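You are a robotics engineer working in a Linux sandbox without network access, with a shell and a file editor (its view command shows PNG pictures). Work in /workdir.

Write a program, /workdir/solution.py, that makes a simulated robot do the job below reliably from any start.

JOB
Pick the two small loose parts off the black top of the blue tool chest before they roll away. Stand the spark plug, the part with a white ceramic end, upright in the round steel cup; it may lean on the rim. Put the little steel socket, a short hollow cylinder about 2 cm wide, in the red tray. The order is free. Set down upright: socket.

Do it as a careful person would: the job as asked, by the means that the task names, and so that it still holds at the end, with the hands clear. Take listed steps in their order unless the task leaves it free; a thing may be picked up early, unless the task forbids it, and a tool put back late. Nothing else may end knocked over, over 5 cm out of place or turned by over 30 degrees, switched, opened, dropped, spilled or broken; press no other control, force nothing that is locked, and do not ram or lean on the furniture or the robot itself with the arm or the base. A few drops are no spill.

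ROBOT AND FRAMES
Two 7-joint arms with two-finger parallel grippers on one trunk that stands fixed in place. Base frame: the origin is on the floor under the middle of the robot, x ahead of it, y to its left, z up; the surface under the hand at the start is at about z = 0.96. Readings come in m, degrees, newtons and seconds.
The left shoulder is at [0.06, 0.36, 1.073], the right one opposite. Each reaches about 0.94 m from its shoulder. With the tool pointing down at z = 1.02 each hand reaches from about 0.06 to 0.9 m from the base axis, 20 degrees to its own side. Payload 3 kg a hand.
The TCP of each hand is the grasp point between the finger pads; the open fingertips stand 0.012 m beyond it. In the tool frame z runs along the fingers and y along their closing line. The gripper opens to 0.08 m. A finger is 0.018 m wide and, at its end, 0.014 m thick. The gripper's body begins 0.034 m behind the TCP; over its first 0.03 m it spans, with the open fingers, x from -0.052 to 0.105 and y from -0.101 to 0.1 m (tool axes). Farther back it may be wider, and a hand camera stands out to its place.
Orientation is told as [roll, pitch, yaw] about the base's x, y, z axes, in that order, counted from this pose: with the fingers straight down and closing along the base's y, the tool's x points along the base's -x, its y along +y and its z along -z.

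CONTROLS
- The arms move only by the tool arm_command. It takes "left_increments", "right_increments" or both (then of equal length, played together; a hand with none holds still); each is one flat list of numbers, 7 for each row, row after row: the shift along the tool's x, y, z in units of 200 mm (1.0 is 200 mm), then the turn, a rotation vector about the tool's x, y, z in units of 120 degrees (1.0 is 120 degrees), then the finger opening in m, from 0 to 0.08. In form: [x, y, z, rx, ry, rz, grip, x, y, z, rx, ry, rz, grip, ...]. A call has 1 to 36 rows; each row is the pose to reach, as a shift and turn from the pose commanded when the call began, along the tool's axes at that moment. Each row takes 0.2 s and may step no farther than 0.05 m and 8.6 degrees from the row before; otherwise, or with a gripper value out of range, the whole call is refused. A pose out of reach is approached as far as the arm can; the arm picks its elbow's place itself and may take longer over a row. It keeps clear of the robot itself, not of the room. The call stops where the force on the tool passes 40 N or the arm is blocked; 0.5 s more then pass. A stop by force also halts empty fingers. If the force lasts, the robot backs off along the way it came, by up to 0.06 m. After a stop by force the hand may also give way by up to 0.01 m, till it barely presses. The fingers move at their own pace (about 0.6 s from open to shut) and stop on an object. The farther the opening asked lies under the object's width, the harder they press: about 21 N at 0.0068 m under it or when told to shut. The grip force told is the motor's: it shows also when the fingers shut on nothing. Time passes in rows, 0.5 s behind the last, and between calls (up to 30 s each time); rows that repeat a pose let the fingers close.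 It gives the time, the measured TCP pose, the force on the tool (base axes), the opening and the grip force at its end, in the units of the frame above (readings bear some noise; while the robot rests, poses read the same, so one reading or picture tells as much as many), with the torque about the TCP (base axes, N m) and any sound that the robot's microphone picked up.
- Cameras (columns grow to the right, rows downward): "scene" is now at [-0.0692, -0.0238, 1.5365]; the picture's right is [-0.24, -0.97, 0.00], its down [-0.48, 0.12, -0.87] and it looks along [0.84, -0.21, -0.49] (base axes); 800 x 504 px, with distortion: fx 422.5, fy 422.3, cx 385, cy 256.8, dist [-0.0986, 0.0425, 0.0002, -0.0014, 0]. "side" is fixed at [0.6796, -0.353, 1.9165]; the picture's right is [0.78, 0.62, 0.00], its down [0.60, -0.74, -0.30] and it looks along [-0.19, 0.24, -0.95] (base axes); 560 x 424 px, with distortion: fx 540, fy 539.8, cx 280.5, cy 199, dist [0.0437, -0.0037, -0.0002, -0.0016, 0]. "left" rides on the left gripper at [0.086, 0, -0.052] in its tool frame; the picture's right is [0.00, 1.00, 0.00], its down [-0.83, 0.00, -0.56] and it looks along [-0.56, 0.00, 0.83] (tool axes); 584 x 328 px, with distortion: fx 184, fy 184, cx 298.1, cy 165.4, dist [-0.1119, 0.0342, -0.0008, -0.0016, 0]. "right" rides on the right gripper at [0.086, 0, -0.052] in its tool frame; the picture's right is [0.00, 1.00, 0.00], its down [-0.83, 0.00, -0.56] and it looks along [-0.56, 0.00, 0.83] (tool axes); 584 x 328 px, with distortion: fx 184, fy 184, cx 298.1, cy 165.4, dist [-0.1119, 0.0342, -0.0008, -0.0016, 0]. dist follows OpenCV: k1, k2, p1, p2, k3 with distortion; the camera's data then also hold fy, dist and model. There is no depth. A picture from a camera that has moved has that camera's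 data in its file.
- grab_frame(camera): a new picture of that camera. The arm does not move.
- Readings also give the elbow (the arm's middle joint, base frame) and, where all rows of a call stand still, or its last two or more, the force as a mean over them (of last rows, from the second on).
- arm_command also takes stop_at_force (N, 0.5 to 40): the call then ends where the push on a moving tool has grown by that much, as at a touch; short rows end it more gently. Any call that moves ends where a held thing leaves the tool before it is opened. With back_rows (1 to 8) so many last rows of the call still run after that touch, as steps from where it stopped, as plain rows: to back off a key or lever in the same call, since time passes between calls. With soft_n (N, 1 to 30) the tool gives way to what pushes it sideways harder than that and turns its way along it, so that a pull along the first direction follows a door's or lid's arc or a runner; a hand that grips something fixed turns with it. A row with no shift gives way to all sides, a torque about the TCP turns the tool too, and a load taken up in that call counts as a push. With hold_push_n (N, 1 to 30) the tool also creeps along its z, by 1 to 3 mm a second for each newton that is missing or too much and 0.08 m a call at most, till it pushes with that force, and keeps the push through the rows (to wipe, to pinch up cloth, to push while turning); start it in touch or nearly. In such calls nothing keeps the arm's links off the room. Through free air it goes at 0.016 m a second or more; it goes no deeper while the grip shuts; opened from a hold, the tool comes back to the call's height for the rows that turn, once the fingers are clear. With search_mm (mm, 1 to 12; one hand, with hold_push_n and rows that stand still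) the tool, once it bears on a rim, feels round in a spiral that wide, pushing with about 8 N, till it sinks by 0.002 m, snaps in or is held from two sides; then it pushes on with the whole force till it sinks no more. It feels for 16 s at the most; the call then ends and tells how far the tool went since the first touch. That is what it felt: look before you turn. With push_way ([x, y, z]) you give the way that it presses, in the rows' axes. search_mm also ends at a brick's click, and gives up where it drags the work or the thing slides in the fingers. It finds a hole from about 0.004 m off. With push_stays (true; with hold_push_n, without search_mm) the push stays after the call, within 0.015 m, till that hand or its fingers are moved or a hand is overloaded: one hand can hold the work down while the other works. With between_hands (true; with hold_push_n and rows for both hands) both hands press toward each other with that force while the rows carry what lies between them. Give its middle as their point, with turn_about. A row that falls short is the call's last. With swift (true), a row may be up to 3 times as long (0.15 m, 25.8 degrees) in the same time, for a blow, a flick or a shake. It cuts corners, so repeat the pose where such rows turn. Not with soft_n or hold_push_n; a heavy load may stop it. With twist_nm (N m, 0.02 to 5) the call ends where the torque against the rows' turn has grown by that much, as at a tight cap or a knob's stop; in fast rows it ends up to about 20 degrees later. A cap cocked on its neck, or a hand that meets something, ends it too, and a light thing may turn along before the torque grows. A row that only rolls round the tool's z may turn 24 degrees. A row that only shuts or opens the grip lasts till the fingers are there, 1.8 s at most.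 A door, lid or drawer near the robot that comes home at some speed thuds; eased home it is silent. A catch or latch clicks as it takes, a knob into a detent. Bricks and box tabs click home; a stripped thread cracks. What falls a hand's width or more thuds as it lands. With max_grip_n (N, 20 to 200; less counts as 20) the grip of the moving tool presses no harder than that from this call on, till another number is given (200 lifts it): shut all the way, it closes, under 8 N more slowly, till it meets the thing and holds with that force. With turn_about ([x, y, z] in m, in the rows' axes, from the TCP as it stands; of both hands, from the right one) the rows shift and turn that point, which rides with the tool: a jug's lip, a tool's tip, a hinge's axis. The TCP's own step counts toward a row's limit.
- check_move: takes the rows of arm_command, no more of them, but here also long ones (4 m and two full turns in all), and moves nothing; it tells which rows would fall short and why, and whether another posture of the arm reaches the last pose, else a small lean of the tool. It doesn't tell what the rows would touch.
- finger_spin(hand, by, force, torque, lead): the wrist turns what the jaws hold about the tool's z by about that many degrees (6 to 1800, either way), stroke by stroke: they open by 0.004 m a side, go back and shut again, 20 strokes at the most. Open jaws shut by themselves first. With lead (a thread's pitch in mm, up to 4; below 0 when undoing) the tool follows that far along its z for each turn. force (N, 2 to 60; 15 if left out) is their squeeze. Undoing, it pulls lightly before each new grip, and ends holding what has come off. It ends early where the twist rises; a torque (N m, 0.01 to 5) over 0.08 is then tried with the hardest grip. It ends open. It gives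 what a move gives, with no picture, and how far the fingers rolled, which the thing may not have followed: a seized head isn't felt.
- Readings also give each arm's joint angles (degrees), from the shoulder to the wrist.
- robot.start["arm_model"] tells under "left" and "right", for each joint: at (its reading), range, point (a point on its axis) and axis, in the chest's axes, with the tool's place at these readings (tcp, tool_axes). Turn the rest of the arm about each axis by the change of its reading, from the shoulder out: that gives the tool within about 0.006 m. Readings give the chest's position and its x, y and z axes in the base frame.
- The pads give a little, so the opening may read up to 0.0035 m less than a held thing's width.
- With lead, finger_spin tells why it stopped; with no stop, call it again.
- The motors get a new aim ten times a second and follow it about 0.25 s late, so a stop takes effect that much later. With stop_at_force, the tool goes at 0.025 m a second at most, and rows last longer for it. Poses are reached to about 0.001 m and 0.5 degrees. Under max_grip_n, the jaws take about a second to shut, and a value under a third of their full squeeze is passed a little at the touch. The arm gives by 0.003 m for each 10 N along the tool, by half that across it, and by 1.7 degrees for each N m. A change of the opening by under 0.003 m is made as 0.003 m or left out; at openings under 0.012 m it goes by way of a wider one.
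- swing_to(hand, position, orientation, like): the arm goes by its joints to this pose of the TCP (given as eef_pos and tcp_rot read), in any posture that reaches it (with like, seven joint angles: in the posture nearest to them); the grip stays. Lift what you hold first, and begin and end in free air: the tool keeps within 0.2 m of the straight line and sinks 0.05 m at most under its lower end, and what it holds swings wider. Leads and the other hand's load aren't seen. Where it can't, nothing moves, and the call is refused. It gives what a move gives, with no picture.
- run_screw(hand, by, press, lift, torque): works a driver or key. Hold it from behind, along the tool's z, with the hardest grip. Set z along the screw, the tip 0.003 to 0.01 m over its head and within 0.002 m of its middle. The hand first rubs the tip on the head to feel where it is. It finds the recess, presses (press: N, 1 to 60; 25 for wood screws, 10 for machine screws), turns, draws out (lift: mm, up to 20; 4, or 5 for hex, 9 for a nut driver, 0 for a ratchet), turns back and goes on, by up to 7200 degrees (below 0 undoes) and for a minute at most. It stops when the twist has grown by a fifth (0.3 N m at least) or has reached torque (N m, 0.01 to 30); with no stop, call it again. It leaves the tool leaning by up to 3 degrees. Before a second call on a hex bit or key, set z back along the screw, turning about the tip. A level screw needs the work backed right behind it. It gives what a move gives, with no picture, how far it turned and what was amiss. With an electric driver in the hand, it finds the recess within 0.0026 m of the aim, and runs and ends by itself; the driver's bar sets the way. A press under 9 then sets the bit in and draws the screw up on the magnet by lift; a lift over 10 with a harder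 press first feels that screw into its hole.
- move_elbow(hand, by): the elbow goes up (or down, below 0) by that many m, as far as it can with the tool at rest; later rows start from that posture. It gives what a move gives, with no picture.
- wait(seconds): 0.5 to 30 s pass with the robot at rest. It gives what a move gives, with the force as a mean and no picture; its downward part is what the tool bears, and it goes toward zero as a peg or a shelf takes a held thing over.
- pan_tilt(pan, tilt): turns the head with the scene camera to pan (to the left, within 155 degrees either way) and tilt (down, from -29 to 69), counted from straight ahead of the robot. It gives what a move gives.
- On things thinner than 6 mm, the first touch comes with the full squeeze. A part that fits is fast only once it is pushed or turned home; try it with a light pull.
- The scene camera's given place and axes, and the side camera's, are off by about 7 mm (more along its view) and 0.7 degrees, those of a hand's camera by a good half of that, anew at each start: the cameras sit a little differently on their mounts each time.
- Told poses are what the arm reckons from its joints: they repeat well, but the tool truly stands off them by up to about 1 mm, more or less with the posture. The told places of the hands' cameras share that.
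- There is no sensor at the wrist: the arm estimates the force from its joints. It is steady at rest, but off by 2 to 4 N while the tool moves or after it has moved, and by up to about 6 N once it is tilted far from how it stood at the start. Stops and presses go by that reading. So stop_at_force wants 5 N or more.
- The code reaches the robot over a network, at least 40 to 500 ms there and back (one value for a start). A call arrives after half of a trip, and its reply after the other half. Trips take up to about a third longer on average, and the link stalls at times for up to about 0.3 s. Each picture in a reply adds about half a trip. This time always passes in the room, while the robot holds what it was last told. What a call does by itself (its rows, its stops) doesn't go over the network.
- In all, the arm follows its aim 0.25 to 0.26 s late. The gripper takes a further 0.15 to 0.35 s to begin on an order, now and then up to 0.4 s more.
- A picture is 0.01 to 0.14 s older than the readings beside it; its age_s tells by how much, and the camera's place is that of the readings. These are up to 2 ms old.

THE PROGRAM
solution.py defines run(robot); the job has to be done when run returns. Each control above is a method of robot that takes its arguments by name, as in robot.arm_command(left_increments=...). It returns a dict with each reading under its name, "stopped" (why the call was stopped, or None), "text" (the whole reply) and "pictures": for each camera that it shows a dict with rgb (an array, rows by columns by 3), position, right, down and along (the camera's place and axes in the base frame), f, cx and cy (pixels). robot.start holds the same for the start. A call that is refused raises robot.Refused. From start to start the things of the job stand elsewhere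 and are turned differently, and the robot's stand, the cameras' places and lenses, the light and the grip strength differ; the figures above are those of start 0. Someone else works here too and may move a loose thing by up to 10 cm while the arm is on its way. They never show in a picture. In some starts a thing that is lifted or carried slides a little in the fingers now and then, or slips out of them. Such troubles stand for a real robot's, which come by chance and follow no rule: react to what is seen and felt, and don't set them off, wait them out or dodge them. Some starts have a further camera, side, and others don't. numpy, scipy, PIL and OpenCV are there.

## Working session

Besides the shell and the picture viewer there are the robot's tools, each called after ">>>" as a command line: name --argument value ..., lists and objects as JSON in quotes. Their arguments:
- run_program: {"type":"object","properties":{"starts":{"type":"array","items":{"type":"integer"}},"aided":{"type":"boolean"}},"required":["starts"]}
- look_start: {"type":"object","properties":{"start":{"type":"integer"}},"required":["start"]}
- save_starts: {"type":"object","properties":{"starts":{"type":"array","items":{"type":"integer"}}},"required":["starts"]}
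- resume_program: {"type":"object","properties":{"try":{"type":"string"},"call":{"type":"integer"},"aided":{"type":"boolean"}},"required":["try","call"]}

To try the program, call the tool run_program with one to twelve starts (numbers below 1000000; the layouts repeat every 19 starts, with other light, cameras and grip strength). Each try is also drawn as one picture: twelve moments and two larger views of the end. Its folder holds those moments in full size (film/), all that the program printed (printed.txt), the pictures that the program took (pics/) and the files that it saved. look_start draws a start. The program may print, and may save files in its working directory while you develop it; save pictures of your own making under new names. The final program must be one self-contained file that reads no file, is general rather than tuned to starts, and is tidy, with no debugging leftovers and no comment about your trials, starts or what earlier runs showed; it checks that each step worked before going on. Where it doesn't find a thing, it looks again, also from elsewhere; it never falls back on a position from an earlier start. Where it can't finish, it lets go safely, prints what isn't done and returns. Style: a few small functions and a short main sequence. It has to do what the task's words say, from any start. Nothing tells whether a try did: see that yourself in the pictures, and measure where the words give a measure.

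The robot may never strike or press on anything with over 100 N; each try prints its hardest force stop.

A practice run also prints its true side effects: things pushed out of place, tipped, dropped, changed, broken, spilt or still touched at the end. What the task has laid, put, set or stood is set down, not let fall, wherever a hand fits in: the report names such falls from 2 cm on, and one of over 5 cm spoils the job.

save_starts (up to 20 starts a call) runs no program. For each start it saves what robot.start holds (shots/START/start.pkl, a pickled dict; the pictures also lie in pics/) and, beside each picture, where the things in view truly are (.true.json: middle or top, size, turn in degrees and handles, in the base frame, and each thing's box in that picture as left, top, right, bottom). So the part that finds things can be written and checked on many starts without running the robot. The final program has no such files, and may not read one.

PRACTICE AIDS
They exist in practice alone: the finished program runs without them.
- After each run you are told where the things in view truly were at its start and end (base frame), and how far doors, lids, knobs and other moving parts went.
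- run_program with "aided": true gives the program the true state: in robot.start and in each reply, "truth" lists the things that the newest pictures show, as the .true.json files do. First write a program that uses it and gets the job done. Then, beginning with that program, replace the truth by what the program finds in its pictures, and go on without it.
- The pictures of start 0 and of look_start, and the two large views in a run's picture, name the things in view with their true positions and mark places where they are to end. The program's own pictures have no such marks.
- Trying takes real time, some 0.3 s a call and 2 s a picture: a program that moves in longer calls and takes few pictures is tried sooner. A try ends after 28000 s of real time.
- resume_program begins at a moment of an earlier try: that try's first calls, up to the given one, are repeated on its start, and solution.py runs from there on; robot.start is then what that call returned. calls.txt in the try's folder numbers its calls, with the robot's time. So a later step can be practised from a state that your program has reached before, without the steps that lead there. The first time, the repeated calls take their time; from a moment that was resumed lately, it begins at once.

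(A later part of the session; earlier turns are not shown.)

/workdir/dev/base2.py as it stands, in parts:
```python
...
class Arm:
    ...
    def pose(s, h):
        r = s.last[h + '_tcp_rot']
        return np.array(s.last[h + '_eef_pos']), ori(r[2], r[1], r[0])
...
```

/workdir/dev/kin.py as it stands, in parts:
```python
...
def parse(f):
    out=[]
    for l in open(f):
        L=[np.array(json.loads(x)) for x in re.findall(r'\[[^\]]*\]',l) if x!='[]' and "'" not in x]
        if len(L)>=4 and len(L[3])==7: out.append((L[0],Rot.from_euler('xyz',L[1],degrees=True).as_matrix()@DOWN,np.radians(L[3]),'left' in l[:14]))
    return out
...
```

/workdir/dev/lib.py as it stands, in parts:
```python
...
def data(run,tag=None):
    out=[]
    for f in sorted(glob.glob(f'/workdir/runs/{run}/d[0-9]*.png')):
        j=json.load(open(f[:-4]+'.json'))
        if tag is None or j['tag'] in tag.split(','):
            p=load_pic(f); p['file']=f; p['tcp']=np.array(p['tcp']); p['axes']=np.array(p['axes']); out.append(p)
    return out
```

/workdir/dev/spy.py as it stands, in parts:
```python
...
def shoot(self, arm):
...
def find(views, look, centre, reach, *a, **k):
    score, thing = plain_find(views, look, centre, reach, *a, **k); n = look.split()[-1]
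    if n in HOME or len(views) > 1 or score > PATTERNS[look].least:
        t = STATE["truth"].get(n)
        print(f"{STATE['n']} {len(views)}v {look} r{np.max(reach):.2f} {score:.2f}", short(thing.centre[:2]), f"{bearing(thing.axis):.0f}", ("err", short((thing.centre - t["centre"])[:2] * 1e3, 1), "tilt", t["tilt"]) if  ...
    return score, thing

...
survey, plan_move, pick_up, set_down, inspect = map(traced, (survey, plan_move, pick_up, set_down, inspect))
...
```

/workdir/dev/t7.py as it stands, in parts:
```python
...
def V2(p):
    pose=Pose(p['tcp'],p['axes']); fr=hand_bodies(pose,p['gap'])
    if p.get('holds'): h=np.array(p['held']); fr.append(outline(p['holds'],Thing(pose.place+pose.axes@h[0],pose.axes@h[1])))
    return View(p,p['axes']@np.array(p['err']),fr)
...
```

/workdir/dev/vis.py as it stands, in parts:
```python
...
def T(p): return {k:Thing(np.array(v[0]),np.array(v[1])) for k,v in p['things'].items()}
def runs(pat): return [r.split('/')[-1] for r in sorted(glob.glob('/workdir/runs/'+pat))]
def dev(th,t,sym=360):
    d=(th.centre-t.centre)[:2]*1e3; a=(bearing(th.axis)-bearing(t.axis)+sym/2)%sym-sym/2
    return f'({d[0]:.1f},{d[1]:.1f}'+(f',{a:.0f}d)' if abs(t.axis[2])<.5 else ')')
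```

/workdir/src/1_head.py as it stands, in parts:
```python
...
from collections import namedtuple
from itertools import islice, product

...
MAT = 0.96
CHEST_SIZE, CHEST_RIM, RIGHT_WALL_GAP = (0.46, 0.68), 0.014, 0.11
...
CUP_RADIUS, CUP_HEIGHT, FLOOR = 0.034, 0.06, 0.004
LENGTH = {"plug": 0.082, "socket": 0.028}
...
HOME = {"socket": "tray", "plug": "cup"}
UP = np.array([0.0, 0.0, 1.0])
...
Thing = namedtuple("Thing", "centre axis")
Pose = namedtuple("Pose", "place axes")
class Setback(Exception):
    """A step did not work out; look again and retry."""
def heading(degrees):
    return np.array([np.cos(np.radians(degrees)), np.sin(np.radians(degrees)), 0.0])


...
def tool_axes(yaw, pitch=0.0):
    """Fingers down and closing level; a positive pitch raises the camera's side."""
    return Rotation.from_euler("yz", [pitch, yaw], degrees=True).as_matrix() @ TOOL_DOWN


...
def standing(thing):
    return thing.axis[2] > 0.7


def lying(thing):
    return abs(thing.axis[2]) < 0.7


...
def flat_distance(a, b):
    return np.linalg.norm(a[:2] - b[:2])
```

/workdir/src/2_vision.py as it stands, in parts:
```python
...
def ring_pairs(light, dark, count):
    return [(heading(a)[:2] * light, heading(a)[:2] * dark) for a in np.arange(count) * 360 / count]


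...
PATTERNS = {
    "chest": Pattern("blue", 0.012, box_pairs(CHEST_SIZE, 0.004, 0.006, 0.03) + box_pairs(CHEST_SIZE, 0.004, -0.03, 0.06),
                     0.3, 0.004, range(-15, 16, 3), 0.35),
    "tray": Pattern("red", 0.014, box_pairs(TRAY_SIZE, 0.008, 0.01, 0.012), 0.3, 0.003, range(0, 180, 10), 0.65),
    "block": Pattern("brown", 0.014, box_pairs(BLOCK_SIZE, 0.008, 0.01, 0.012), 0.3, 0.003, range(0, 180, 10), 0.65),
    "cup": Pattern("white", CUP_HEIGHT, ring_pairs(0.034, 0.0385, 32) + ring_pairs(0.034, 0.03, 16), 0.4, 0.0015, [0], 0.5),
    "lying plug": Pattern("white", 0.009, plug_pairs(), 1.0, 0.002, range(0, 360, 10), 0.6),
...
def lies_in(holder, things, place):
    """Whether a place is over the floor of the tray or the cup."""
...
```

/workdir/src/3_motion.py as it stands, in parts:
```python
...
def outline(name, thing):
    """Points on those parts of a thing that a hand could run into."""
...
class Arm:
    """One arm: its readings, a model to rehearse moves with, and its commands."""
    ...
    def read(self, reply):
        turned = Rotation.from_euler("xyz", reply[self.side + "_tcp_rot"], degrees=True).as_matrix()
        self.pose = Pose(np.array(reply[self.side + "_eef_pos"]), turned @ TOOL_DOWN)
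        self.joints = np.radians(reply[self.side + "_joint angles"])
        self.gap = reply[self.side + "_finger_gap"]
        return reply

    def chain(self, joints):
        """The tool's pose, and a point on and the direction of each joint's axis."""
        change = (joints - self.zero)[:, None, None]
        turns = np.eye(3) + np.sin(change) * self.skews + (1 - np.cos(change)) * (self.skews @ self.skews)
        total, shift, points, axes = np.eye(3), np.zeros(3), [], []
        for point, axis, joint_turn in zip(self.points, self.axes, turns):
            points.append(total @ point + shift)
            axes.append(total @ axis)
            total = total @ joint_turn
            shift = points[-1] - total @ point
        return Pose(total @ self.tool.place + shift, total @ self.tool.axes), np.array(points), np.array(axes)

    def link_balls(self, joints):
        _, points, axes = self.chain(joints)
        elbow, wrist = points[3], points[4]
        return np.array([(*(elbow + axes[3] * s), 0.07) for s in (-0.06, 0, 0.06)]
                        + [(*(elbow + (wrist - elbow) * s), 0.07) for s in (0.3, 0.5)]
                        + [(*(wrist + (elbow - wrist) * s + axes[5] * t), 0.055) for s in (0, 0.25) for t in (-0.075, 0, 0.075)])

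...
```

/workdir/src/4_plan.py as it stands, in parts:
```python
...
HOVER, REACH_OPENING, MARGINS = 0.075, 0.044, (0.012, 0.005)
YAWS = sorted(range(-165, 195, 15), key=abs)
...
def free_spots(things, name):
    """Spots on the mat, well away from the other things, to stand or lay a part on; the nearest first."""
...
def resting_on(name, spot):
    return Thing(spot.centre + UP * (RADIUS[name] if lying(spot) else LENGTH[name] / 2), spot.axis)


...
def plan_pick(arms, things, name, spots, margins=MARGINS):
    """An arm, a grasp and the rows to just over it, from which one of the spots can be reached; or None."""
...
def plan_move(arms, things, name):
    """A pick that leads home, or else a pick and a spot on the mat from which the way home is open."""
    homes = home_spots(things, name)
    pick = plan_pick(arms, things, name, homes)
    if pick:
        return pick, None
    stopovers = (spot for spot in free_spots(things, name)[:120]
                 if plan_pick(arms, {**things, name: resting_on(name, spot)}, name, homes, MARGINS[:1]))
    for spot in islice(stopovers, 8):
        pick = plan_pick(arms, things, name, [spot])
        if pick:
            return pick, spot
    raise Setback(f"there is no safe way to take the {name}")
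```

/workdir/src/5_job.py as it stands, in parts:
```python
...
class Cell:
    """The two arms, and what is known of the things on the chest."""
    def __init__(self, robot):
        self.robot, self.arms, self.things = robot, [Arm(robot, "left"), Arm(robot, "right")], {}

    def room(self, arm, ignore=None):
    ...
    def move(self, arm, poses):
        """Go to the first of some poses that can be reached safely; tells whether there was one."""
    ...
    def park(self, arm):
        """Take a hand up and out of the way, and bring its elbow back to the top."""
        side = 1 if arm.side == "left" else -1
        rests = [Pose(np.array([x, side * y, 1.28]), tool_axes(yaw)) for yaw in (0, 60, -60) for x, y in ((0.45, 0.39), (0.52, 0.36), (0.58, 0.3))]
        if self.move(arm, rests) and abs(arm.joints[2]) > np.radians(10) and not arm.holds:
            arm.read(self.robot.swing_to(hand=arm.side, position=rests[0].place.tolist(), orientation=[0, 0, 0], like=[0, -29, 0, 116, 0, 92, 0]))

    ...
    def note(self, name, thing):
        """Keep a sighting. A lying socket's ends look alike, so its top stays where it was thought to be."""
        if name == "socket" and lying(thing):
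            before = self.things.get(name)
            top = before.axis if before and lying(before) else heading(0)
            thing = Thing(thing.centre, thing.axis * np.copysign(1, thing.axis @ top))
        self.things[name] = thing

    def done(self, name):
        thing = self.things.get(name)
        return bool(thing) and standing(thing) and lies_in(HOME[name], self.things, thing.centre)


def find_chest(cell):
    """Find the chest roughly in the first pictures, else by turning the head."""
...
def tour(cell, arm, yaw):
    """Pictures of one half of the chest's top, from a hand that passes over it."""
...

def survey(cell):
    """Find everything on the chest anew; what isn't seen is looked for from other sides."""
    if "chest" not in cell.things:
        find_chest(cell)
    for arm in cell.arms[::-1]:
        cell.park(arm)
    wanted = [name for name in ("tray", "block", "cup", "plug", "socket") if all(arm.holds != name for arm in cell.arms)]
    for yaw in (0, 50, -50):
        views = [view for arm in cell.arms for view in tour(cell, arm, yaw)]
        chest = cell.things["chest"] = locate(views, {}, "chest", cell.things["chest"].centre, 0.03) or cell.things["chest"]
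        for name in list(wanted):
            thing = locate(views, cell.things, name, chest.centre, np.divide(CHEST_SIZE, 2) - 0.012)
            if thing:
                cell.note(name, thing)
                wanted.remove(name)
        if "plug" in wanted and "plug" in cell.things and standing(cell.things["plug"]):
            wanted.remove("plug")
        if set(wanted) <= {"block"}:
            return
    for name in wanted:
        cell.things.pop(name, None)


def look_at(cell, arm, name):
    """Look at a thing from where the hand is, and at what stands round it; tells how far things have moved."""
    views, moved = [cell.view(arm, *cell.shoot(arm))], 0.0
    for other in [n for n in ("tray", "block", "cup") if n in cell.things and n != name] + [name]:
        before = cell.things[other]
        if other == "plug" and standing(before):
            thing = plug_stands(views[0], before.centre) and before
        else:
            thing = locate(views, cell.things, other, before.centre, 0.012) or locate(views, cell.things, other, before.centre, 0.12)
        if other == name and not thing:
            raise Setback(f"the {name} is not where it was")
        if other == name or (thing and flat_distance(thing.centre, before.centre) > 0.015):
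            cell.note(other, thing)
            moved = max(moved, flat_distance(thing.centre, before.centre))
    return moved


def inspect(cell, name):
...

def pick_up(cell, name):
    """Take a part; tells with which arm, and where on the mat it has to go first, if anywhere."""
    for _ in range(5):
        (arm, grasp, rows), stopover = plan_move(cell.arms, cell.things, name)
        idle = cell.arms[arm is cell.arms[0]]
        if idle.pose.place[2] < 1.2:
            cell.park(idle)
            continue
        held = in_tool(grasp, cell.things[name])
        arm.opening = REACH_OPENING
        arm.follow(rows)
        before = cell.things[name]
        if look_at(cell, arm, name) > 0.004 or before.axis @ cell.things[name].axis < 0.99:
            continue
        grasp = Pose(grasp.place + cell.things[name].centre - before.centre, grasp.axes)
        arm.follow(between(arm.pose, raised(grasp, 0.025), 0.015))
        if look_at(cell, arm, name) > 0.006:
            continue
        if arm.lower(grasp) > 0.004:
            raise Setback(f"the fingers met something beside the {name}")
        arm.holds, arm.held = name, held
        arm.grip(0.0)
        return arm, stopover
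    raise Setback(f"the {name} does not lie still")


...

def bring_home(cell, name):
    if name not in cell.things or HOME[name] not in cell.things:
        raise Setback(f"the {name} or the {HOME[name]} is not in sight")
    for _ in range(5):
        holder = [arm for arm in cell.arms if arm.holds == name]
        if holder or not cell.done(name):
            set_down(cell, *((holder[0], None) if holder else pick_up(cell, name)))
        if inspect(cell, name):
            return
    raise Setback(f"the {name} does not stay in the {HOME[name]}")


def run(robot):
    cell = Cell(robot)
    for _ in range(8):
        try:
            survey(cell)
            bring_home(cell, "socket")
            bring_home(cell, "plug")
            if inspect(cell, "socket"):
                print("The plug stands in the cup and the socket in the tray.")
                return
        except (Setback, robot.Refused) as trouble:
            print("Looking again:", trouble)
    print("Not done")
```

```bash
cd /workdir; cat dev/spy.py dev/flip.py dev/vis.py dev/t7.py dev/sheet.py dev/lib.py; ls runs; ls runs/011_start28 | head -50
```

```text
import json, time, traceback
STATE = {"truth": {}, "n": 0, "shots": 0, "tag": "", "t": 0}
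def log(*a): print(*a, file=open("log.txt", "a"))
def short(a, n=3): return np.round(a, n).tolist()

class Spy:
    def __init__(s, robot, start=None):
        s.r = robot; s.start = start or robot.start; s.Refused = robot.Refused; s.take(s.start)
    def take(s, rep):
        for t in rep.get("truth", []):
            for n in ("plug", "socket", "cup", "tray", "block"):
                if n in t["name"]: STATE["truth"][n] = dict(t, n=STATE["n"])
    def __getattr__(s, name):
        def call(**kw):
            rep = getattr(s.r, name)(**kw); STATE["n"] += 1; s.take(rep)
            with open("spy.txt", "a") as f:
                h = "left" if "left_increments" in kw or kw.get("hand") == "left" else "right"
                if name == "grab_frame":
                    print(STATE["n"], name, kw["camera"], file=f)
                elif "t" in rep:
                    STATE["t"] = rep["t"]; STATE["last"] = rep
                    print(STATE["n"], rep["t"], name, h, len(kw.get(h + "_increments", [])) // 7, rep[h + "_eef_pos"], rep[h + "_tcp_rot"], rep[h + "_wrist_force"], rep[h + "_joint angles"], rep[h + "_finger_gap"], (rep["stopped"] or "")[:90], [(k, v) for k, v in rep.items() if "sound" in k or "hear" in k] or "", file=f)
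            return rep
        return call

def true_thing(n):
    t = STATE["truth"][n]
    return Thing(np.array(t["centre"]), heading(t["yaw"]) if n in ("tray", "block") else turn(heading(t["yaw"]), t["tilt"]) @ UP)

plain_shoot = Cell.shoot
def shoot(self, arm):
    import inspect as insp
    picture, pose = plain_shoot(self, arm); p = dict(picture); p.pop("rgb")
    tag = [f.function for f in insp.stack()[1:4] if f.function in ("tour", "pick_up", "set_down", "inspect")]
    p.update(tag=(tag or ["other"])[0], camera=arm.side, tcp=pose.place, axes=pose.axes, gap=arm.gap, err=np.median(arm.camera_errors or [np.zeros(3)], axis=0), holds=arm.holds, held=arm.held, n=STATE["n"],
             things={k: list(true_thing(k)) for k in STATE["truth"]}, belief={k: list(v) for k, v in self.things.items()}, truth=STATE["truth"])
    cv2.imwrite(f"d{STATE['n']:03d}.png", picture["rgb"][:, :, ::-1])
    json.dump(p, open(f"d{STATE['n']:03d}.json", "w"), default=lambda a: np.asarray(a).tolist())
    if arm.holds and STATE["truth"].get(arm.holds, {}).get("n") == STATE["n"]:
        t = true_thing(arm.holds)
        log(f"  {STATE['n']} held {arm.holds} off mm", short(((t.centre - pose.place) @ pose.axes - arm.held.centre) * 1e3, 0), "axis", short(t.axis @ pose.axes, 2), "want", short(arm.held.axis, 2), "gap", arm.gap)
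    return picture, pose
Cell.shoot = shoot

plain_find = find
def find(views, look, centre, reach, *a, **k):
    score, thing = plain_find(views, look, centre, reach, *a, **k); n = look.split()[-1]
    if n in HOME or len(views) > 1 or score > PATTERNS[look].least:
        t = STATE["truth"].get(n)
        print(f"{STATE['n']} {len(views)}v {look} r{np.max(reach):.2f} {score:.2f}", short(thing.centre[:2]), f"{bearing(thing.axis):.0f}", ("err", short((thing.centre - t["centre"])[:2] * 1e3, 1), "tilt", t["tilt"]) if t else "", file=open("find.txt", "a"))
    return score, thing

def traced(f):
    def g(*a, **k):
        t = time.process_time()
        try:
            r = f(*a, **k)
        except Exception as e:
            log(STATE["n"], STATE["t"], f.__name__, "RAISED", repr(e)[:200]); raise
        extra = ""
        if f.__name__ == "plan_move":
            v = as_vector(r[0][1]); extra = f"{a[2]} {r[0][0].side} at {short(r[0][1].place)} yaw {np.degrees(v[5]):.0f} tilt {np.degrees(np.hypot(*v[3:5])):.0f} stopover {r[1] and (short(r[1].centre), short(r[1].axis, 1))}"
        if f.__name__ in ("survey", "inspect"):
            extra = " ".join(f"{n} {short(a[0].things[n].centre)} {short(a[0].things[n].axis, 1)}" + (f" true {STATE['truth'][n]['centre']} tilt {STATE['truth'][n]['tilt']};" if n in STATE["truth"] else "") for n in (a[1:] or HOME) if n in a[0].things)
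        log(STATE["n"], STATE["t"], f.__name__, extra, f"cpu {time.process_time() - t:.1f}")
        return r
    return g
survey, plan_move, pick_up, set_down, inspect = map(traced, (survey, plan_move, pick_up, set_down, inspect))

plain_run = run
def run(robot):
    try:
        plain_run(Spy(robot))
    except Exception:
        log(traceback.format_exc()); print("CRASH", traceback.format_exc()[-300:])


plain_locate = locate
def locate(views, things, name, centre, reach):
    thing = plain_locate(views, things, name, centre, reach)
    if name == "socket" and thing:
        if lying(thing): STATE["laid"] = True
        elif not STATE.get("laid"): thing = Thing(thing.centre, -UP)
    return thing
import sys,time; sys.path.insert(0,'/workdir/dev')
from lib import *
from sheet import sheet
for f in ('1_head','2_vision','3_motion','4_plan'): exec(open(f'/workdir/src/{f}.py').read())
_err={}
def err(run,cam):
    if (run,cam) not in _err:
        sv=[p for p in data(run,'survey') if p['camera']==cam]
        _err[run,cam]=np.median([camera_error(p,Pose(p['tcp'],p['axes']),p['gap']) for p in sv],0)
    return _err[run,cam]
def V(p):
    if p['camera'] in ('scene','side'): return View(p)
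    return View(p,p['axes']@err(p['file'].split('/')[-2],p['camera']),hand_bodies(Pose(p['tcp'],p['axes']),p['gap']))
def T(p): return {k:Thing(np.array(v[0]),np.array(v[1])) for k,v in p['things'].items()}
def runs(pat): return [r.split('/')[-1] for r in sorted(glob.glob('/workdir/runs/'+pat))]
def dev(th,t,sym=360):
    d=(th.centre-t.centre)[:2]*1e3; a=(bearing(th.axis)-bearing(t.axis)+sym/2)%sym-sym/2
    return f'({d[0]:.1f},{d[1]:.1f}'+(f',{a:.0f}d)' if abs(t.axis[2])<.5 else ')')
from vis import *
def V2(p):
    pose=Pose(p['tcp'],p['axes']); fr=hand_bodies(pose,p['gap'])
    if p.get('holds'): h=np.array(p['held']); fr.append(outline(p['holds'],Thing(pose.place+pose.axes@h[0],pose.axes@h[1])))
    return View(p,p['axes']@np.array(p['err']),fr)
if __name__=='__main__':
  out=[]
  for run in runs('01*'):
    for p in [p for p in data(run,'set_down') if p['holds']=='plug'][:2]:
        v=V2(p); c=T(p)['cup'].centre; s,t=find([v],'cup',c,.008)
        neg=[find([v],'cup',c+heading(a)*r,.008)[0] for r in (.025,.05) for a in range(0,360,45)]
        print(run,p['n'],f'{s:.2f}',dev(t,T(p)['cup']),'neg',np.round(sorted(neg)[-4:],2))
        im=from_above([v],'white',1.02,c,.06,.0004)[1]; out.append(gam(np.dstack([np.exp(np.nan_to_num(im))]*3),.7))
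  sheet(out,4)
import sys; sys.path.insert(0,'/workdir/dev')
from lib import *
def sheet(files,cols,out='/workdir/dev/z.png',g=0.6,scale=1.0,label=True):
    ims=[]
    for f in files:
        a=gam(cv2.imread(f)[:,:,::-1],g) if isinstance(f,str) else f
        if scale!=1: a=cv2.resize(a,None,fx=scale,fy=scale,interpolation=cv2.INTER_AREA if scale<1 else cv2.INTER_CUBIC)
        a=np.ascontiguousarray(a)
        if label and isinstance(f,str): cv2.putText(a,f.replace('runs/','').replace('pics/',''),(3,12),0,0.4,(255,255,0))
        ims.append(a)
    h=max(a.shape[0] for a in ims); w=max(a.shape[1] for a in ims)
    W=np.zeros((h*((len(ims)+cols-1)//cols),w*cols,3),np.uint8)
    for k,a in enumerate(ims): W[k//cols*h:k//cols*h+a.shape[0],k%cols*w:k%cols*w+a.shape[1]]=a
    save(out,W)
if __name__=='__main__':
    sheet(sys.argv[3:],int(sys.argv[1]),scale=float(sys.argv[2]))
import json, glob, pickle, numpy as np, cv2
def load_pic(png):
    p=json.load(open(png[:-4]+'.json'))
    for k in ('position','right','down','along','dist'): p[k]=np.array(p[k],float)
    p['rgb']=cv2.imread(png)[:,:,::-1].copy()
    return p
def start(i): return pickle.load(open(f'/workdir/shots/{i}/start.pkl','rb'))
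def truth(i):
    th={}
    for f in glob.glob(f'/workdir/shots/{i}/pics/*.true.json'):
        for t in json.load(open(f))['things']: th[t['name']]=t
    return th
def project(p,P):
    d=np.asarray(P,float)-p['position']
    z=d@p['along']; zz=np.maximum(z,1e-6)
    x=d@p['right']/zz; y=d@p['down']/zz
    k1,k2,p1,p2,k3=p['dist']; r2=x*x+y*y
    g=1+k1*r2+k2*r2*r2+k3*r2**3
    u=p['f']*(x*g+2*p1*x*y+p2*(r2+2*x*x))+p['cx']
    v=p['fy']*(y*g+p1*(r2+2*y*y)+2*p2*x*y)+p['cy']
    bad=(z<1e-3)|(r2>4.5)
    return np.stack([np.where(bad,-1e4,u),np.where(bad,-1e4,v)],-1)
def ray(p,uv):
    K=np.array([[p['f'],0,p['cx']],[0,p['fy'],p['cy']],[0,0,1]])
    n=cv2.undistortPointsIter(np.asarray(uv,float).reshape(-1,1,2),K,p['dist'],None,None,(3,50,1e-9)).reshape(-1,2)
    d=n[:,:1]*p['right']+n[:,1:]*p['down']+p['along']
    return d/np.linalg.norm(d,axis=1,keepdims=True)
def onplane(p,uv,z):
    d=ray(p,uv); return p['position']+d*((z-p['position'][2])/d[:,2])[:,None]
def ortho(p,z,x0,x1,y0,y1,res):
    X,Y=np.meshgrid(np.arange(x1,x0,-res),np.arange(y1,y0,-res),indexing='ij')
    uv=project(p,np.stack([X,Y,np.full_like(X,z)],-1)).astype(np.float32)
    return cv2.remap(p['rgb'],uv[...,0],uv[...,1],cv2.INTER_CUBIC)
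def gam(a,g=0.55): return (255*(np.clip(a,0,255)/255.)**g).astype(np.uint8)
def save(f,a): cv2.imwrite(f,np.ascontiguousarray(a[...,::-1]) if a.ndim==3 else a)
def data(run,tag=None):
    out=[]
    for f in sorted(glob.glob(f'/workdir/runs/{run}/d[0-9]*.png')):
        j=json.load(open(f[:-4]+'.json'))
        if tag is None or j['tag'] in tag.split(','):
            p=load_pic(f); p['file']=f; p['tcp']=np.array(p['tcp']); p['axes']=np.array(p['axes']); out.append(p)
    return out
002_start4
003_start0
003_start10
003_start2
003_start7
004_start10
005_start15
006_start4
006_start5
007_start4
007_start5
008_start1
008_start2
008_start3
008_start5
008_start6
008_start8
008_start9
009_start20
009_start21
009_start22
009_start23
010_start27
010_start4
010_start5
011_start28
011_start29
011_start30
calls.txt
d004.json
d004.png
d006.json
d006.png
d008.json
d008.png
d011.json
d011.png
d013.json
d013.png
d015.json
d015.png
d018.json
d018.png
d020.json
d020.png
d028.json
d028.png
film
film.png
find.txt
log.txt
pics
printed.txt
solution.py
spy.txt
```

View /workdir/start0/pics/000_scene.png

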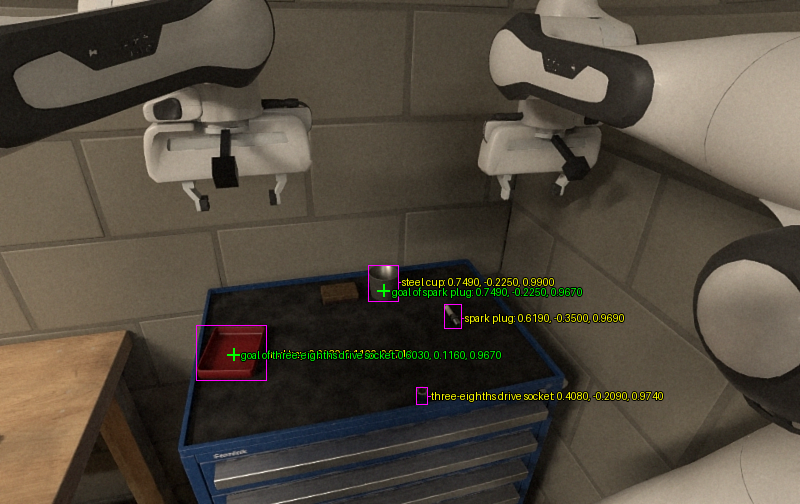

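```bash
cd /workdir; cat > dev/t8.py <<'EOF'
from t7 import *
# confirm scores at hover/low looks
import collections
for run in runs('01*'):
    for p in data(run,'pick_up,set_down,inspect'):
        v=V2(p); t=T(p); row=[]
        for n in ('socket','plug','tray','cup','block'):
            if n not in t or p['truth'][n]['n']!=p['n'] or n==p['holds']: continue
            if flat_distance(t[n].centre,p['tcp'])>.1: continue
            look=n if n not in HOME else ('lying ' if lying(t[n]) else 'standing ')+n
            fl=MAT+(FLOOR if n in HOME and lies_in('tray',t,t[n].centre) else 0)
            s,th=find([v],look,t[n].centre,.012,fl)
            neg=max(find([v],look,t[n].centre+heading(a)*.05,.012,fl)[0] for a in range(0,360,60))
            row.append(f'{look} {s:.2f}{dev(th,t[n],180)} neg {neg:.2f}')
        print(run[4:],p['n'],p['tag'][:4],f"h{p['tcp'][2]-MAT:.2f} t{np.degrees(np.arccos(-p['axes'][2,2])):.0f}",'; '.join(row))
EOF
cd dev; python t8.py
```

```text
start27 19 pick h0.10 t0 standing socket 0.98(0.7,-0.3) neg 0.30; cup 0.63(1.2,0.7) neg 0.21
start27 21 pick h0.10 t0 standing socket 0.98(0.8,-0.2) neg 0.31; cup 0.63(1.3,0.9) neg 0.21
start27 23 pick h0.05 t0 standing socket 0.99(0.8,0.1) neg 0.25; cup 0.39(1.7,1.4) neg 0.20
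start27 27 set_ h0.10 t0 tray 0.75(-1.8,-1.1,-1d) neg 0.41
start27 29 set_ h0.10 t0 tray 0.79(-0.3,-0.6,-0d) neg 0.42
start27 33 set_ h0.10 t0 standing socket 0.98(0.8,0.1) neg 0.43; tray 0.87(3.9,-0.1,0d) neg 0.42
start27 36 pick h0.14 t0 lying plug 0.89(3.6,-0.0,1d) neg 0.67
start27 38 pick h0.14 t0 lying plug 0.88(3.1,-0.2,0d) neg 0.66
start27 40 pick h0.09 t0 lying plug 0.90(5.4,0.5,0d) neg 0.68
start27 42 pick h0.14 t0 lying plug 0.88(4.1,-0.2,1d) neg 0.66
start27 44 pick h0.14 t0 lying plug 0.89(3.3,-0.2,1d) neg 0.67
start27 46 pick h0.09 t0 lying plug 0.90(4.6,0.7,0d) neg 0.67
start27 48 pick h0.14 t0 lying plug 0.89(3.1,-0.1,1d) neg 0.68
start27 66 pick h0.14 t0 lying plug 0.89(3.4,-0.1,1d) neg 0.66
start27 68 pick h0.14 t0 lying plug 0.88(2.9,-0.2,1d) neg 0.66
start27 70 pick h0.09 t0 lying plug 0.90(5.5,0.6,0d) neg 0.67
start27 72 pick h0.14 t0 lying plug 0.88(3.7,0.0,1d) neg 0.67
start27 74 pick h0.14 t0 lying plug 0.89(3.0,-0.0,1d) neg 0.66
start27 76 pick h0.09 t0 lying plug 0.90(4.9,0.5,0d) neg 0.67
start27 78 pick h0.14 t0 lying plug 0.88(3.7,0.1,1d) neg 0.66
start27 97 pick h0.14 t0 lying plug 0.89(3.0,-0.1,1d) neg 0.68
start27 99 pick h0.14 t0 lying plug 0.89(3.4,0.0,1d) neg 0.67
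start27 101 pick h0.09 t0 lying plug 0.90(5.4,0.4,0d) neg 0.67
start27 103 pick h0.14 t0 lying plug 0.89(3.8,-0.4,1d) neg 0.66
start27 105 pick h0.14 t0 lying plug 0.89(2.9,-0.2,1d) neg 0.67
start27 107 pick h0.09 t0 lying plug 0.89(5.0,0.6,0d) neg 0.66
start27 109 pick h0.14 t0 lying plug 0.89(2.8,0.0,1d) neg 0.67
start27 128 pick h0.14 t0 lying plug 0.90(3.4,-0.2,1d) neg 0.68
start27 130 pick h0.14 t0 lying plug 0.89(2.8,0.1,1d) neg 0.67
start27 132 pick h0.09 t0 lying plug 0.90(5.2,0.6,1d) neg 0.66
start27 134 pick h0.14 t0 lying plug 0.89(2.1,-0.1,0d) neg 0.68
start27 136 pick h0.14 t0 lying plug 0.89(3.1,-0.4,1d) neg 0.66
start27 138 pick h0.09 t0 lying plug 0.90(5.0,0.3,0d) neg 0.67
start27 140 pick h0.14 t0 lying plug 0.88(3.7,-0.1,1d) neg 0.65
start27 158 pick h0.14 t0 lying plug 0.89(3.1,-0.2,1d) neg 0.66
start27 160 pick h0.14 t0 lying plug 0.89(3.1,0.0,1d) neg 0.66
start27 162 pick h0.09 t0 lying plug 0.89(4.8,0.5,0d) neg 0.67
start27 164 pick h0.14 t0 lying plug 0.88(3.5,-0.3,1d) neg 0.66
start27 166 pick h0.14 t0 lying plug 0.89(3.3,-0.5,1d) neg 0.66
start27 168 pick h0.09 t0 lying plug 0.90(4.9,0.5,0d) neg 0.67
start27 170 pick h0.14 t0 lying plug 0.88(3.3,-0.1,1d) neg 0.67
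start27 189 pick h0.14 t0 lying plug 0.90(3.1,-0.0,1d) neg 0.68
start27 191 pick h0.14 t0 lying plug 0.88(3.2,-0.3,1d) neg 0.66
start27 193 pick h0.14 t0 lying plug 0.88(2.9,-0.5,1d) neg 0.68
start27 195 pick h0.09 t0 lying plug 0.90(4.7,0.4,0d) neg 0.67
start27 197 pick h0.14 t0 lying plug 0.88(3.6,-0.1,0d) neg 0.67
start27 199 pick h0.14 t0 lying plug 0.88(2.9,-0.2,1d) neg 0.66
start27 201 pick h0.09 t0 lying plug 0.90(5.0,0.8,0d) neg 0.67
start27 219 pick h0.14 t0 lying plug 0.89(3.2,-0.2,0d) neg 0.67
start27 221 pick h0.14 t0 lying plug 0.89(3.1,-0.2,1d) neg 0.67
start27 223 pick h0.09 t0 lying plug 0.90(5.0,0.5,1d) neg 0.66
start27 225 pick h0.14 t0 lying plug 0.88(3.9,-0.0,1d) neg 0.66
start27 227 pick h0.14 t0 lying plug 0.90(3.0,-0.2,1d) neg 0.67
start27 229 pick h0.09 t0 lying plug 0.90(5.2,0.5,1d) neg 0.66
start27 231 pick h0.14 t0 lying plug 0.89(2.8,0.1,1d) neg 0.68
start27 249 pick h0.14 t0 lying plug 0.89(3.5,-0.3,1d) neg 0.66
start27 251 pick h0.14 t0 lying plug 0.89(3.5,0.1,0d) neg 0.66
start27 253 pick h0.09 t0 lying plug 0.90(4.7,0.5,1d) neg 0.67
start27 255 pick h0.14 t0 lying plug 0.88(3.3,-0.1,1d) neg 0.65
start27 257 pick h0.14 t0 lying plug 0.89(3.8,-0.3,1d) neg 0.65
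start27 259 pick h0.09 t1 lying plug 0.90(4.6,0.4,0d) neg 0.66
start27 261 pick h0.14 t0 lying plug 0.90(3.1,-0.2,0d) neg 0.68
start4 19 pick h0.10 t0 standing socket 0.99(0.8,-1.1) neg 0.30
start4 21 pick h0.05 t0 standing socket 0.96(0.9,-0.7) neg 0.37
start4 39 pick h0.10 t30 standing socket 1.00(-3.1,-1.2) neg 0.38; lying plug 0.83(1.4,0.3,-2d) neg 0.64; cup 0.30(-4.2,-2.0) neg 0.21
start4 41 pick h0.05 t30 standing socket 0.75(-7.0,-1.7) neg 0.45; cup 0.05(-7.6,6.5) neg 0.08
start4 62 set_ h0.10 t30 tray 0.86(6.6,-1.0,-1d) neg 0.43
start4 64 set_ h0.10 t30 tray 0.83(7.7,-1.0,0d) neg 0.37
start4 68 set_ h0.10 t30 standing socket 1.00(-2.8,-0.6) neg 0.42; tray 0.84(7.9,-0.7,0d) neg 0.35
start4 72 pick h0.14 t0 lying plug 0.91(3.2,-1.0,1d) neg 0.68
start4 74 pick h0.14 t0 lying plug 0.92(3.7,-0.7,-0d) neg 0.69
start4 76 pick h0.09 t0 lying plug 0.91(6.0,-0.4,0d) neg 0.69
start4 78 pick h0.14 t0 lying plug 0.92(3.0,-1.0,0d) neg 0.71
start4 80 pick h0.14 t0 lying plug 0.92(3.5,-0.6,-0d) neg 0.71
start4 82 pick h0.14 t0 lying plug 0.92(3.0,-0.8,-1d) neg 0.71
start4 100 pick h0.14 t0 lying plug 0.91(3.5,-1.0,-0d) neg 0.71
start4 102 pick h0.14 t0 lying plug 0.91(3.5,-0.9,1d) neg 0.70
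start4 104 pick h0.09 t0 lying plug 0.92(6.0,0.1,-0d) neg 0.71
start4 106 pick h0.14 t0 lying plug 0.91(3.9,-1.2,-0d) neg 0.68
start4 108 pick h0.14 t0 lying plug 0.91(3.4,-0.9,0d) neg 0.69
start4 110 pick h0.09 t0 lying plug 0.91(5.7,-0.2,-0d) neg 0.68
start4 112 pick h0.14 t0 lying plug 0.91(4.4,-0.9,0d) neg 0.69
start4 130 pick h0.09 t35 lying plug 0.91(0.0,-0.0,-0d) neg 0.70
start4 132 pick h0.04 t35 lying plug 0.91(0.6,-0.1,0d) neg 0.74
start4 151 pick h0.09 t30 lying plug 0.89(-0.3,-0.4,0d) neg 0.71
start4 153 pick h0.14 t0 lying plug 0.91(2.7,-0.7,1d) neg 0.70
start4 155 pick h0.09 t30 lying plug 0.90(-0.3,0.0,0d) neg 0.72
start4 157 pick h0.04 t30 lying plug 0.91(0.4,0.1,1d) neg 0.75
start4 161 set_ h0.15 t55 cup 0.62(-0.7,3.0) neg 0.28
start4 165 set_ h0.15 t55 standing plug 0.49(-12.5,-8.6) neg 0.67; cup 0.55(-0.8,3.1) neg 0.26
start5 18 pick h0.10 t0 standing socket 0.87(1.4,-0.8) neg 0.15
start5 20 pick h0.10 t0 standing socket 0.98(0.3,-0.7) neg 0.23
start5 22 pick h0.05 t0 standing socket 1.00(0.3,-0.8) neg 0.26
start5 26 set_ h0.10 t0 tray 0.92(3.3,-1.0,0d) neg 0.35
start5 30 set_ h0.10 t0 standing socket 0.99(0.5,-0.7) neg 0.58; tray 0.96(3.2,-0.4,0d) neg 0.39
start28 18 pick h0.10 t25 standing socket 0.99(0.1,-0.4) neg 0.33; block 0.92(5.1,-3.7,1d) neg 0.44
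start28 20 pick h0.05 t25 standing socket 0.77(-0.9,0.6) neg 0.36; block 0.63(1.2,-6.3,-8d) neg 0.53
start28 28 insp h0.07 t0 lying socket 0.95(-0.0,-0.9,2d) neg 0.30; block 0.76(2.2,-1.9,0d) neg 0.37
start29 19 pick h0.10 t25 standing socket 0.96(-0.1,0.0) neg 0.36
start29 21 pick h0.05 t25 standing socket 0.53(0.4,0.4) neg 0.29
start29 23 pick h0.09 t0 standing socket 0.81(-1.2,-0.7) neg 0.29; block 0.83(0.9,-2.1,-4d) neg 0.40
start29 25 pick h0.10 t0 standing socket 0.96(-0.7,-0.8) neg 0.34
start29 27 pick h0.05 t0 standing socket 0.98(-0.2,-0.3) neg 0.31
start29 31 set_ h0.10 t0 tray 0.89(3.1,-1.6,-2d) neg 0.43
start29 33 set_ h0.10 t0 tray 0.94(3.5,-1.4,-2d) neg 0.43
start29 38 insp h0.08 t0 standing socket 0.98(-0.7,-0.7) neg 0.56; tray 0.72(2.5,-8.2,-1d) neg 0.47
start29 41 pick h0.09 t30 lying plug 0.84(-0.9,0.5,-0d) neg 0.70
start29 43 pick h0.04 t30 lying plug 0.87(0.7,0.6,-0d) neg 0.70
start29 47 set_ h0.15 t55 cup 0.35(-0.6,1.1) neg 0.25
start29 65 insp h0.08 t0 standing socket 0.97(0.3,1.0) neg 0.49; tray 0.71(5.5,0.9,-0d) neg 0.43
start29 68 set_ h0.15 t55 cup 0.38(-0.0,1.6) neg 0.22
start29 87 insp h0.08 t0 standing socket 0.98(0.3,1.1) neg 0.46; tray 0.72(5.4,1.3,-0d) neg 0.36
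start29 90 set_ h0.15 t55 cup 0.37(0.1,1.8) neg 0.26
start29 108 insp h0.08 t0 standing socket 0.99(0.2,0.8) neg 0.48; tray 0.72(5.0,0.8,-0d) neg 0.35
start29 111 set_ h0.15 t55 cup 0.38(-0.1,1.3) neg 0.21
start29 129 insp h0.08 t0 standing socket 0.99(0.4,1.3) neg 0.45; tray 0.72(5.3,1.3,-0d) neg 0.35
start29 133 set_ h0.15 t55 cup 0.39(-0.8,1.1) neg 0.22
start29 151 insp h0.08 t0 standing socket 0.99(0.4,1.1) neg 0.50; tray 0.72(5.1,1.4,-0d) neg 0.35
start29 154 set_ h0.15 t55 cup 0.37(0.2,2.0) neg 0.25
start29 172 insp h0.08 t0 standing socket 0.98(0.3,1.2) neg 0.47; tray 0.72(5.3,1.2,-0d) neg 0.35
start29 176 set_ h0.15 t55 cup 0.37(-0.3,1.5) neg 0.24
start29 194 insp h0.08 t0 standing socket 0.99(0.4,1.3) neg 0.47; tray 0.71(5.3,1.2,-0d) neg 0.35
start29 197 set_ h0.15 t55 cup 0.39(-0.4,2.7) neg 0.22
start30 19 pick h0.10 t25 standing socket 0.95(-0.1,0.2) neg 0.29
start30 21 pick h0.05 t25 standing socket 0.57(1.1,0.5) neg 0.25
```

```bash
cd /workdir; cp -r src old/src_ctx2; python - <<'EOF'
import re
p='src/2_vision.py'; s=open(p).read()
s=s.replace('ring_pairs(0.034, 0.03, 16), 0.4, 0.0015, [0], 0.5)','ring_pairs(0.034, 0.03, 16), 0.4, 0.0015, [0], 0.42)')
a=s.index('def locate(')
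s=s[:a]+'''def floor_at(things, place):
    return MAT + FLOOR * (lies_in("tray", things, place) or lies_in("cup", things, place))


def locate(views, things, name, centre, reach):
    """A thing as it is seen within some reach of a place; None if it isn't seen there."""
    if name not in HOME:
        score, thing = find(views, name, centre, reach)
        return thing if score > PATTERNS[name].least else None
    in_front = [outline(n, things[n]) for n in ("cup", "plug") if n != name and n in things and len(views) > 1]
    best, sighting = 0, None
    for look in ("lying plug",) if name == "plug" else ("lying socket", "standing socket"):
        score, thing = find(views, look, centre, reach, MAT, in_front)
        floor = floor_at(things, thing.centre)
        if floor > MAT:
            score, thing = find(views, look, thing.centre, 0.008, floor, in_front)
        score = (score - PATTERNS[look].least) / (1 - PATTERNS[look].least)
        if score > best:
            best, sighting = score, resting_on(name, Thing(np.r_[thing.centre[:2], floor], thing.axis if "lying" in look else UP))
    return sighting


def confirm(view, things, name):
    """A thing's exact place, if a picture shows it about where and as it is thought to be; else None."""
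    thing = things[name]
    look = name if name not in HOME else ("lying " if lying(thing) else "standing ") + name
    reach = {"tray": 0.06, "lying plug": 0.06}.get(look, 0.012)
    score, seen = find([view], look, thing.centre, reach, floor_at(things, thing.centre) if name in HOME else MAT)
    if score < 0.75 * PATTERNS[look].least or flat_distance(seen.centre, thing.centre) > 0.015:
        return None
    return Thing(np.r_[seen.centre[:2], thing.centre[2]], seen.axis if lying(thing) else thing.axis)


def plug_standing(views, place, floor):
    """The plug, if from above its ceramic shows at the height of the cup's rim near a place; else None."""
    score, seen = find(views, "standing plug", place, 0.022)
    return resting_on("plug", Thing(np.r_[seen.centre[:2], floor], UP)) if score > PATTERNS["standing plug"].least else None
'''
open(p,'w').write(s)

p='src/4_plan.py'; s=open(p).read()
a=s.index('    stopovers = (spot')
s=s[:a]+'''    spots = free_spots(things, name)
    leading_home = (spot for spot in spots[:120] if plan_pick(arms, {**things, name: resting_on(name, spot)}, name, homes, MARGINS[:1]))
    for spot in chain(islice(leading_home, 8), sorted(spots, key=lambda spot: flat_distance(spot.centre, things["chest"].centre))[:16]):
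        pick = plan_pick(arms, things, name, [spot])
        if pick:
            return pick, spot
    raise Setback(f"there is no safe way to take the {name}")
'''
open(p,'w').write(s)
p='src/1_head.py'; s=open(p).read()
s=s.replace('import islice, product','import chain, islice, product')
open(p,'w').write(s)
p='src/3_motion.py'; s=open(p).read()
s=s.replace('def chain(self','def forward(self').replace('self.chain(','self.forward(')
open(p,'w').write(s)

p='src/5_job.py'; s=open(p).read()
s=s.replace('''        self.robot, self.arms, self.things = robot, [Arm(robot, "left"), Arm(robot, "right")], {}
''','''        self.robot, self.arms = robot, [Arm(robot, "left"), Arm(robot, "right")]
        self.things, self.missed = {}, {}

    def holder(self, name):
        return next((arm for arm in self.arms if arm.holds == name), None)
''')
a=s.index('def survey('); b=s.index('def pick_up(')
s=s[:a]+'''def survey(cell):
    """Find everything on the chest anew; what isn't seen is looked for from other sides."""
    if "chest" not in cell.things:
        find_chest(cell)
    for arm in cell.arms[::-1]:
        cell.park(arm)
    things = cell.things
    wanted = [name for name in ("tray", "block", "cup", "plug", "socket") if not cell.holder(name)]
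    for yaw in (0, 50, -50):
        views = [view for arm in cell.arms for view in tour(cell, arm, yaw)]
        if not views:
            continue
        things["chest"] = locate(views, {}, "chest", things["chest"].centre, 0.03) or things["chest"]
        for name in list(wanted):
            thing = locate(views, things, name, things["chest"].centre, np.divide(CHEST_SIZE, 2) - 0.012)
            if name == "plug":
                places = [things[n].centre for n in ("cup", "plug") if n in things]
                thing = thing or next(filter(None, (plug_standing(views, p, floor_at(things, p)) for p in places)), None)
            if thing:
                cell.note(name, thing)
                wanted.remove(name)
        if set(wanted) <= {"block"}:
            return
    for name in wanted:
        things.pop(name, None)


def look_at(cell, arm, name):
    """Check from where the hand is that a thing is still in its place; tells by how much that was off."""
    before = cell.things[name]
    thing = confirm(cell.view(arm, *cell.shoot(arm)), cell.things, name)
    if thing:
        cell.note(name, thing)
        return flat_distance(thing.centre, before.centre)
    if name in cell.missed and flat_distance(cell.missed[name], before.centre) < 0.005:
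        return 0.0  # A survey has found it in this place again, so it is only hard to see from here.
    cell.missed[name] = before.centre
    raise Setback(f"the {name} is not where it was")


def inspect(cell, name):
    """Look at a part from nearly straight above; tells whether it stands where it should."""
    thing, things = cell.things[name], cell.things
    over = thing.centre + UP * (LENGTH[name] / 2 + 0.05)
    poses = [Pose(over + heading(yaw) * 0.06, tool_axes(yaw)) for yaw in YAWS]
    for arm in sorted(cell.arms, key=lambda arm: np.linalg.norm(arm.pose.place - over)):
        view = cell.move(arm, poses) and cell.view(arm, *cell.shoot(arm))
        cell.park(arm)
        if view:
            break
    else:
        raise Setback(f"the {name} cannot be looked at")
    if name == "plug" and standing(thing):
        thing = plug_standing([view], thing.centre, floor_at(things, thing.centre))
    else:
        thing = locate([view], things, name, thing.centre, 0.03)
    if not thing:
        raise Setback(f"the {name} is not where it was put")
    cell.note(name, thing)
    if cell.done(name) and not confirm(view, things, HOME[name]):
        raise Setback(f"the {HOME[name]} is not where it was")
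    return cell.done(name)


'''+s[b:]
a=s.index('def bring_home(')
s=s[:a]+'''def bring_home(cell, name):
    if not (name in cell.things and HOME[name] in cell.things):
        raise Setback(f"the {name} or the {HOME[name]} is not in sight")
    for _ in range(6):
        if cell.holder(name):
            set_down(cell, cell.holder(name), None)
        elif not cell.done(name):
            set_down(cell, *pick_up(cell, name))
        if inspect(cell, name):
            return
    raise Setback(f"the {name} does not stay in the {HOME[name]}")


def give_up(cell):
    """Rest on the mat what is still held, clear the hands, and tell what isn't done."""
    for arm in cell.arms if "chest" in cell.things else ():
        for spot in free_spots(cell.things, arm.holds)[:40] if arm.holds else ():
            with suppress(Setback, cell.robot.Refused):
                if arm.holds:
                    set_down(cell, arm, spot)
        with suppress(Setback, cell.robot.Refused):
            cell.park(arm)
    for name in HOME:
        if not cell.done(name) or name in cell.unsure:
            print(f"Not done: the {name} was not seen to stand in the {HOME[name]}.")


def run(robot):
    cell = Cell(robot)
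    for _ in range(10):
        try:
            survey(cell)
            order = sorted(HOME, key=lambda name: not cell.holder(name))
            for name in order:
                bring_home(cell, name)
            if inspect(cell, order[0]):
                print("The plug stands in the cup and the socket in the tray.")
                return
        except (Setback, robot.Refused) as trouble:
            print("Looking again:", trouble)
    give_up(cell)
'''
s=s.replace(' or name in cell.unsure','')
open(p,'w').write(s)
p='src/1_head.py'; s=open(p).read()
s=s.replace('from itertools','from contextlib import suppress\nfrom itertools')
open(p,'w').write(s)
EOF
grep -n "\.chain(" dev/*.py | head; dev/build.sh dev/spy.py dev/flip.py; python -c "import ast;ast.parse(open('solution.py').read())"
```

```text
dev/t5.py:5:q=eval(re.findall(r'\[[^\]]*\]',line)[3]); Rr.joints=np.radians(q); Rr.pose=Rr.chain(Rr.joints)[0]
```

>>> run_program --starts '[28,27]' --aided true

```text
start 28: the program ran to its end; ended at 316 s after 138 calls; force stops 0; side effects: none; picture: runs/012_start28/film.png
truly, at the start (base frame, m): spark plug middle [0.669, -0.3, 0.969], turned 90.0 degrees; steel cup middle [0.546, -0.16, 0.99], turned 33.0 degrees; three-eighths drive socket middle [0.747, -0.019, 0.974], turned 57.0 degrees; red tray middle [0.538, 0.145, 0.971], turned 111.0 degrees; top tool chest drawer middle [0.569, -0.1, 0.872], slid to 0.0 (shut 0.0, open 0.375)
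truly, at the end (base frame, m): spark plug middle [0.535, -0.177, 1.004], turned 154.0 degrees; steel cup middle [0.546, -0.16, 0.99], turned 33.0 degrees; three-eighths drive socket middle [0.541, 0.148, 0.978], turned -1.0 degrees; red tray middle [0.538, 0.145, 0.971], turned 111.0 degrees
truly, parts that move: top tool chest drawer slides from 0 (shut) to 375 (open) mm: 0 at the start, 0 to 0 on the way, 0 at the end; second tool chest drawer slides from 0 (shut) to 375 (open) mm: 0 at the start, 0 to 0 on the way, 0 at the end; third tool chest drawer slides from 0 (shut) to 375 (open) mm: 0 at the start, 0 to 0 on the way, 0 at the end; fourth tool chest drawer slides from 0 (shut) to 375 (open) mm: 0 at the start, 0 to 0 on the way, 0 at the end
Looking again: the socket is not where it was
Looking again: the socket is not in the fingers
Looking again: the tray is not where it was
Looking again: the tray is not where it was
The plug stands in the cup and the socket in the tray.

start 27: the program ran to its end; ended at 306 s after 130 calls; force stops 0; side effects: socket tipped; picture: runs/012_start27/film.png
truly, at the start (base frame, m): spark plug middle [0.619, -0.3, 0.969], turned 90.0 degrees; steel cup middle [0.434, -0.15, 0.99], turned 51.0 degrees; three-eighths drive socket middle [0.519, -0.117, 0.974], turned -108.0 degrees; red tray middle [0.694, 0.05, 0.971], turned -172.0 degrees; sanding block middle [0.758, -0.07, 0.971], turned 90.0 degrees
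truly, at the end (base frame, m): spark plug middle [0.435, -0.153, 1.005], turned -161.0 degrees; steel cup middle [0.434, -0.15, 0.99], turned 51.0 degrees; three-eighths drive socket middle [0.655, 0.07, 0.978], turned 114.0 degrees; red tray middle [0.694, 0.051, 0.971], turned -172.0 degrees
truly, parts that move: top tool chest drawer slides from 0 (shut) to 375 (open) mm: 0 at the start, 0 to 0 on the way, 0 at the end; second tool chest drawer slides from 0 (shut) to 375 (open) mm: 0 at the start, 0 to 0 on the way, 0 at the end; third tool chest drawer slides from 0 (shut) to 375 (open) mm: 0 at the start, 0 to 0 on the way, 0 at the end; fourth tool chest drawer slides from 0 (shut) to 375 (open) mm: 0 at the start, 0 to 0 on the way, 0 at the end
Looking again: the socket is not in the fingers
Looking again: the tray is not where it was
Looking again: the socket is not where it was put
The plug stands in the cup and the socket in the tray.
```

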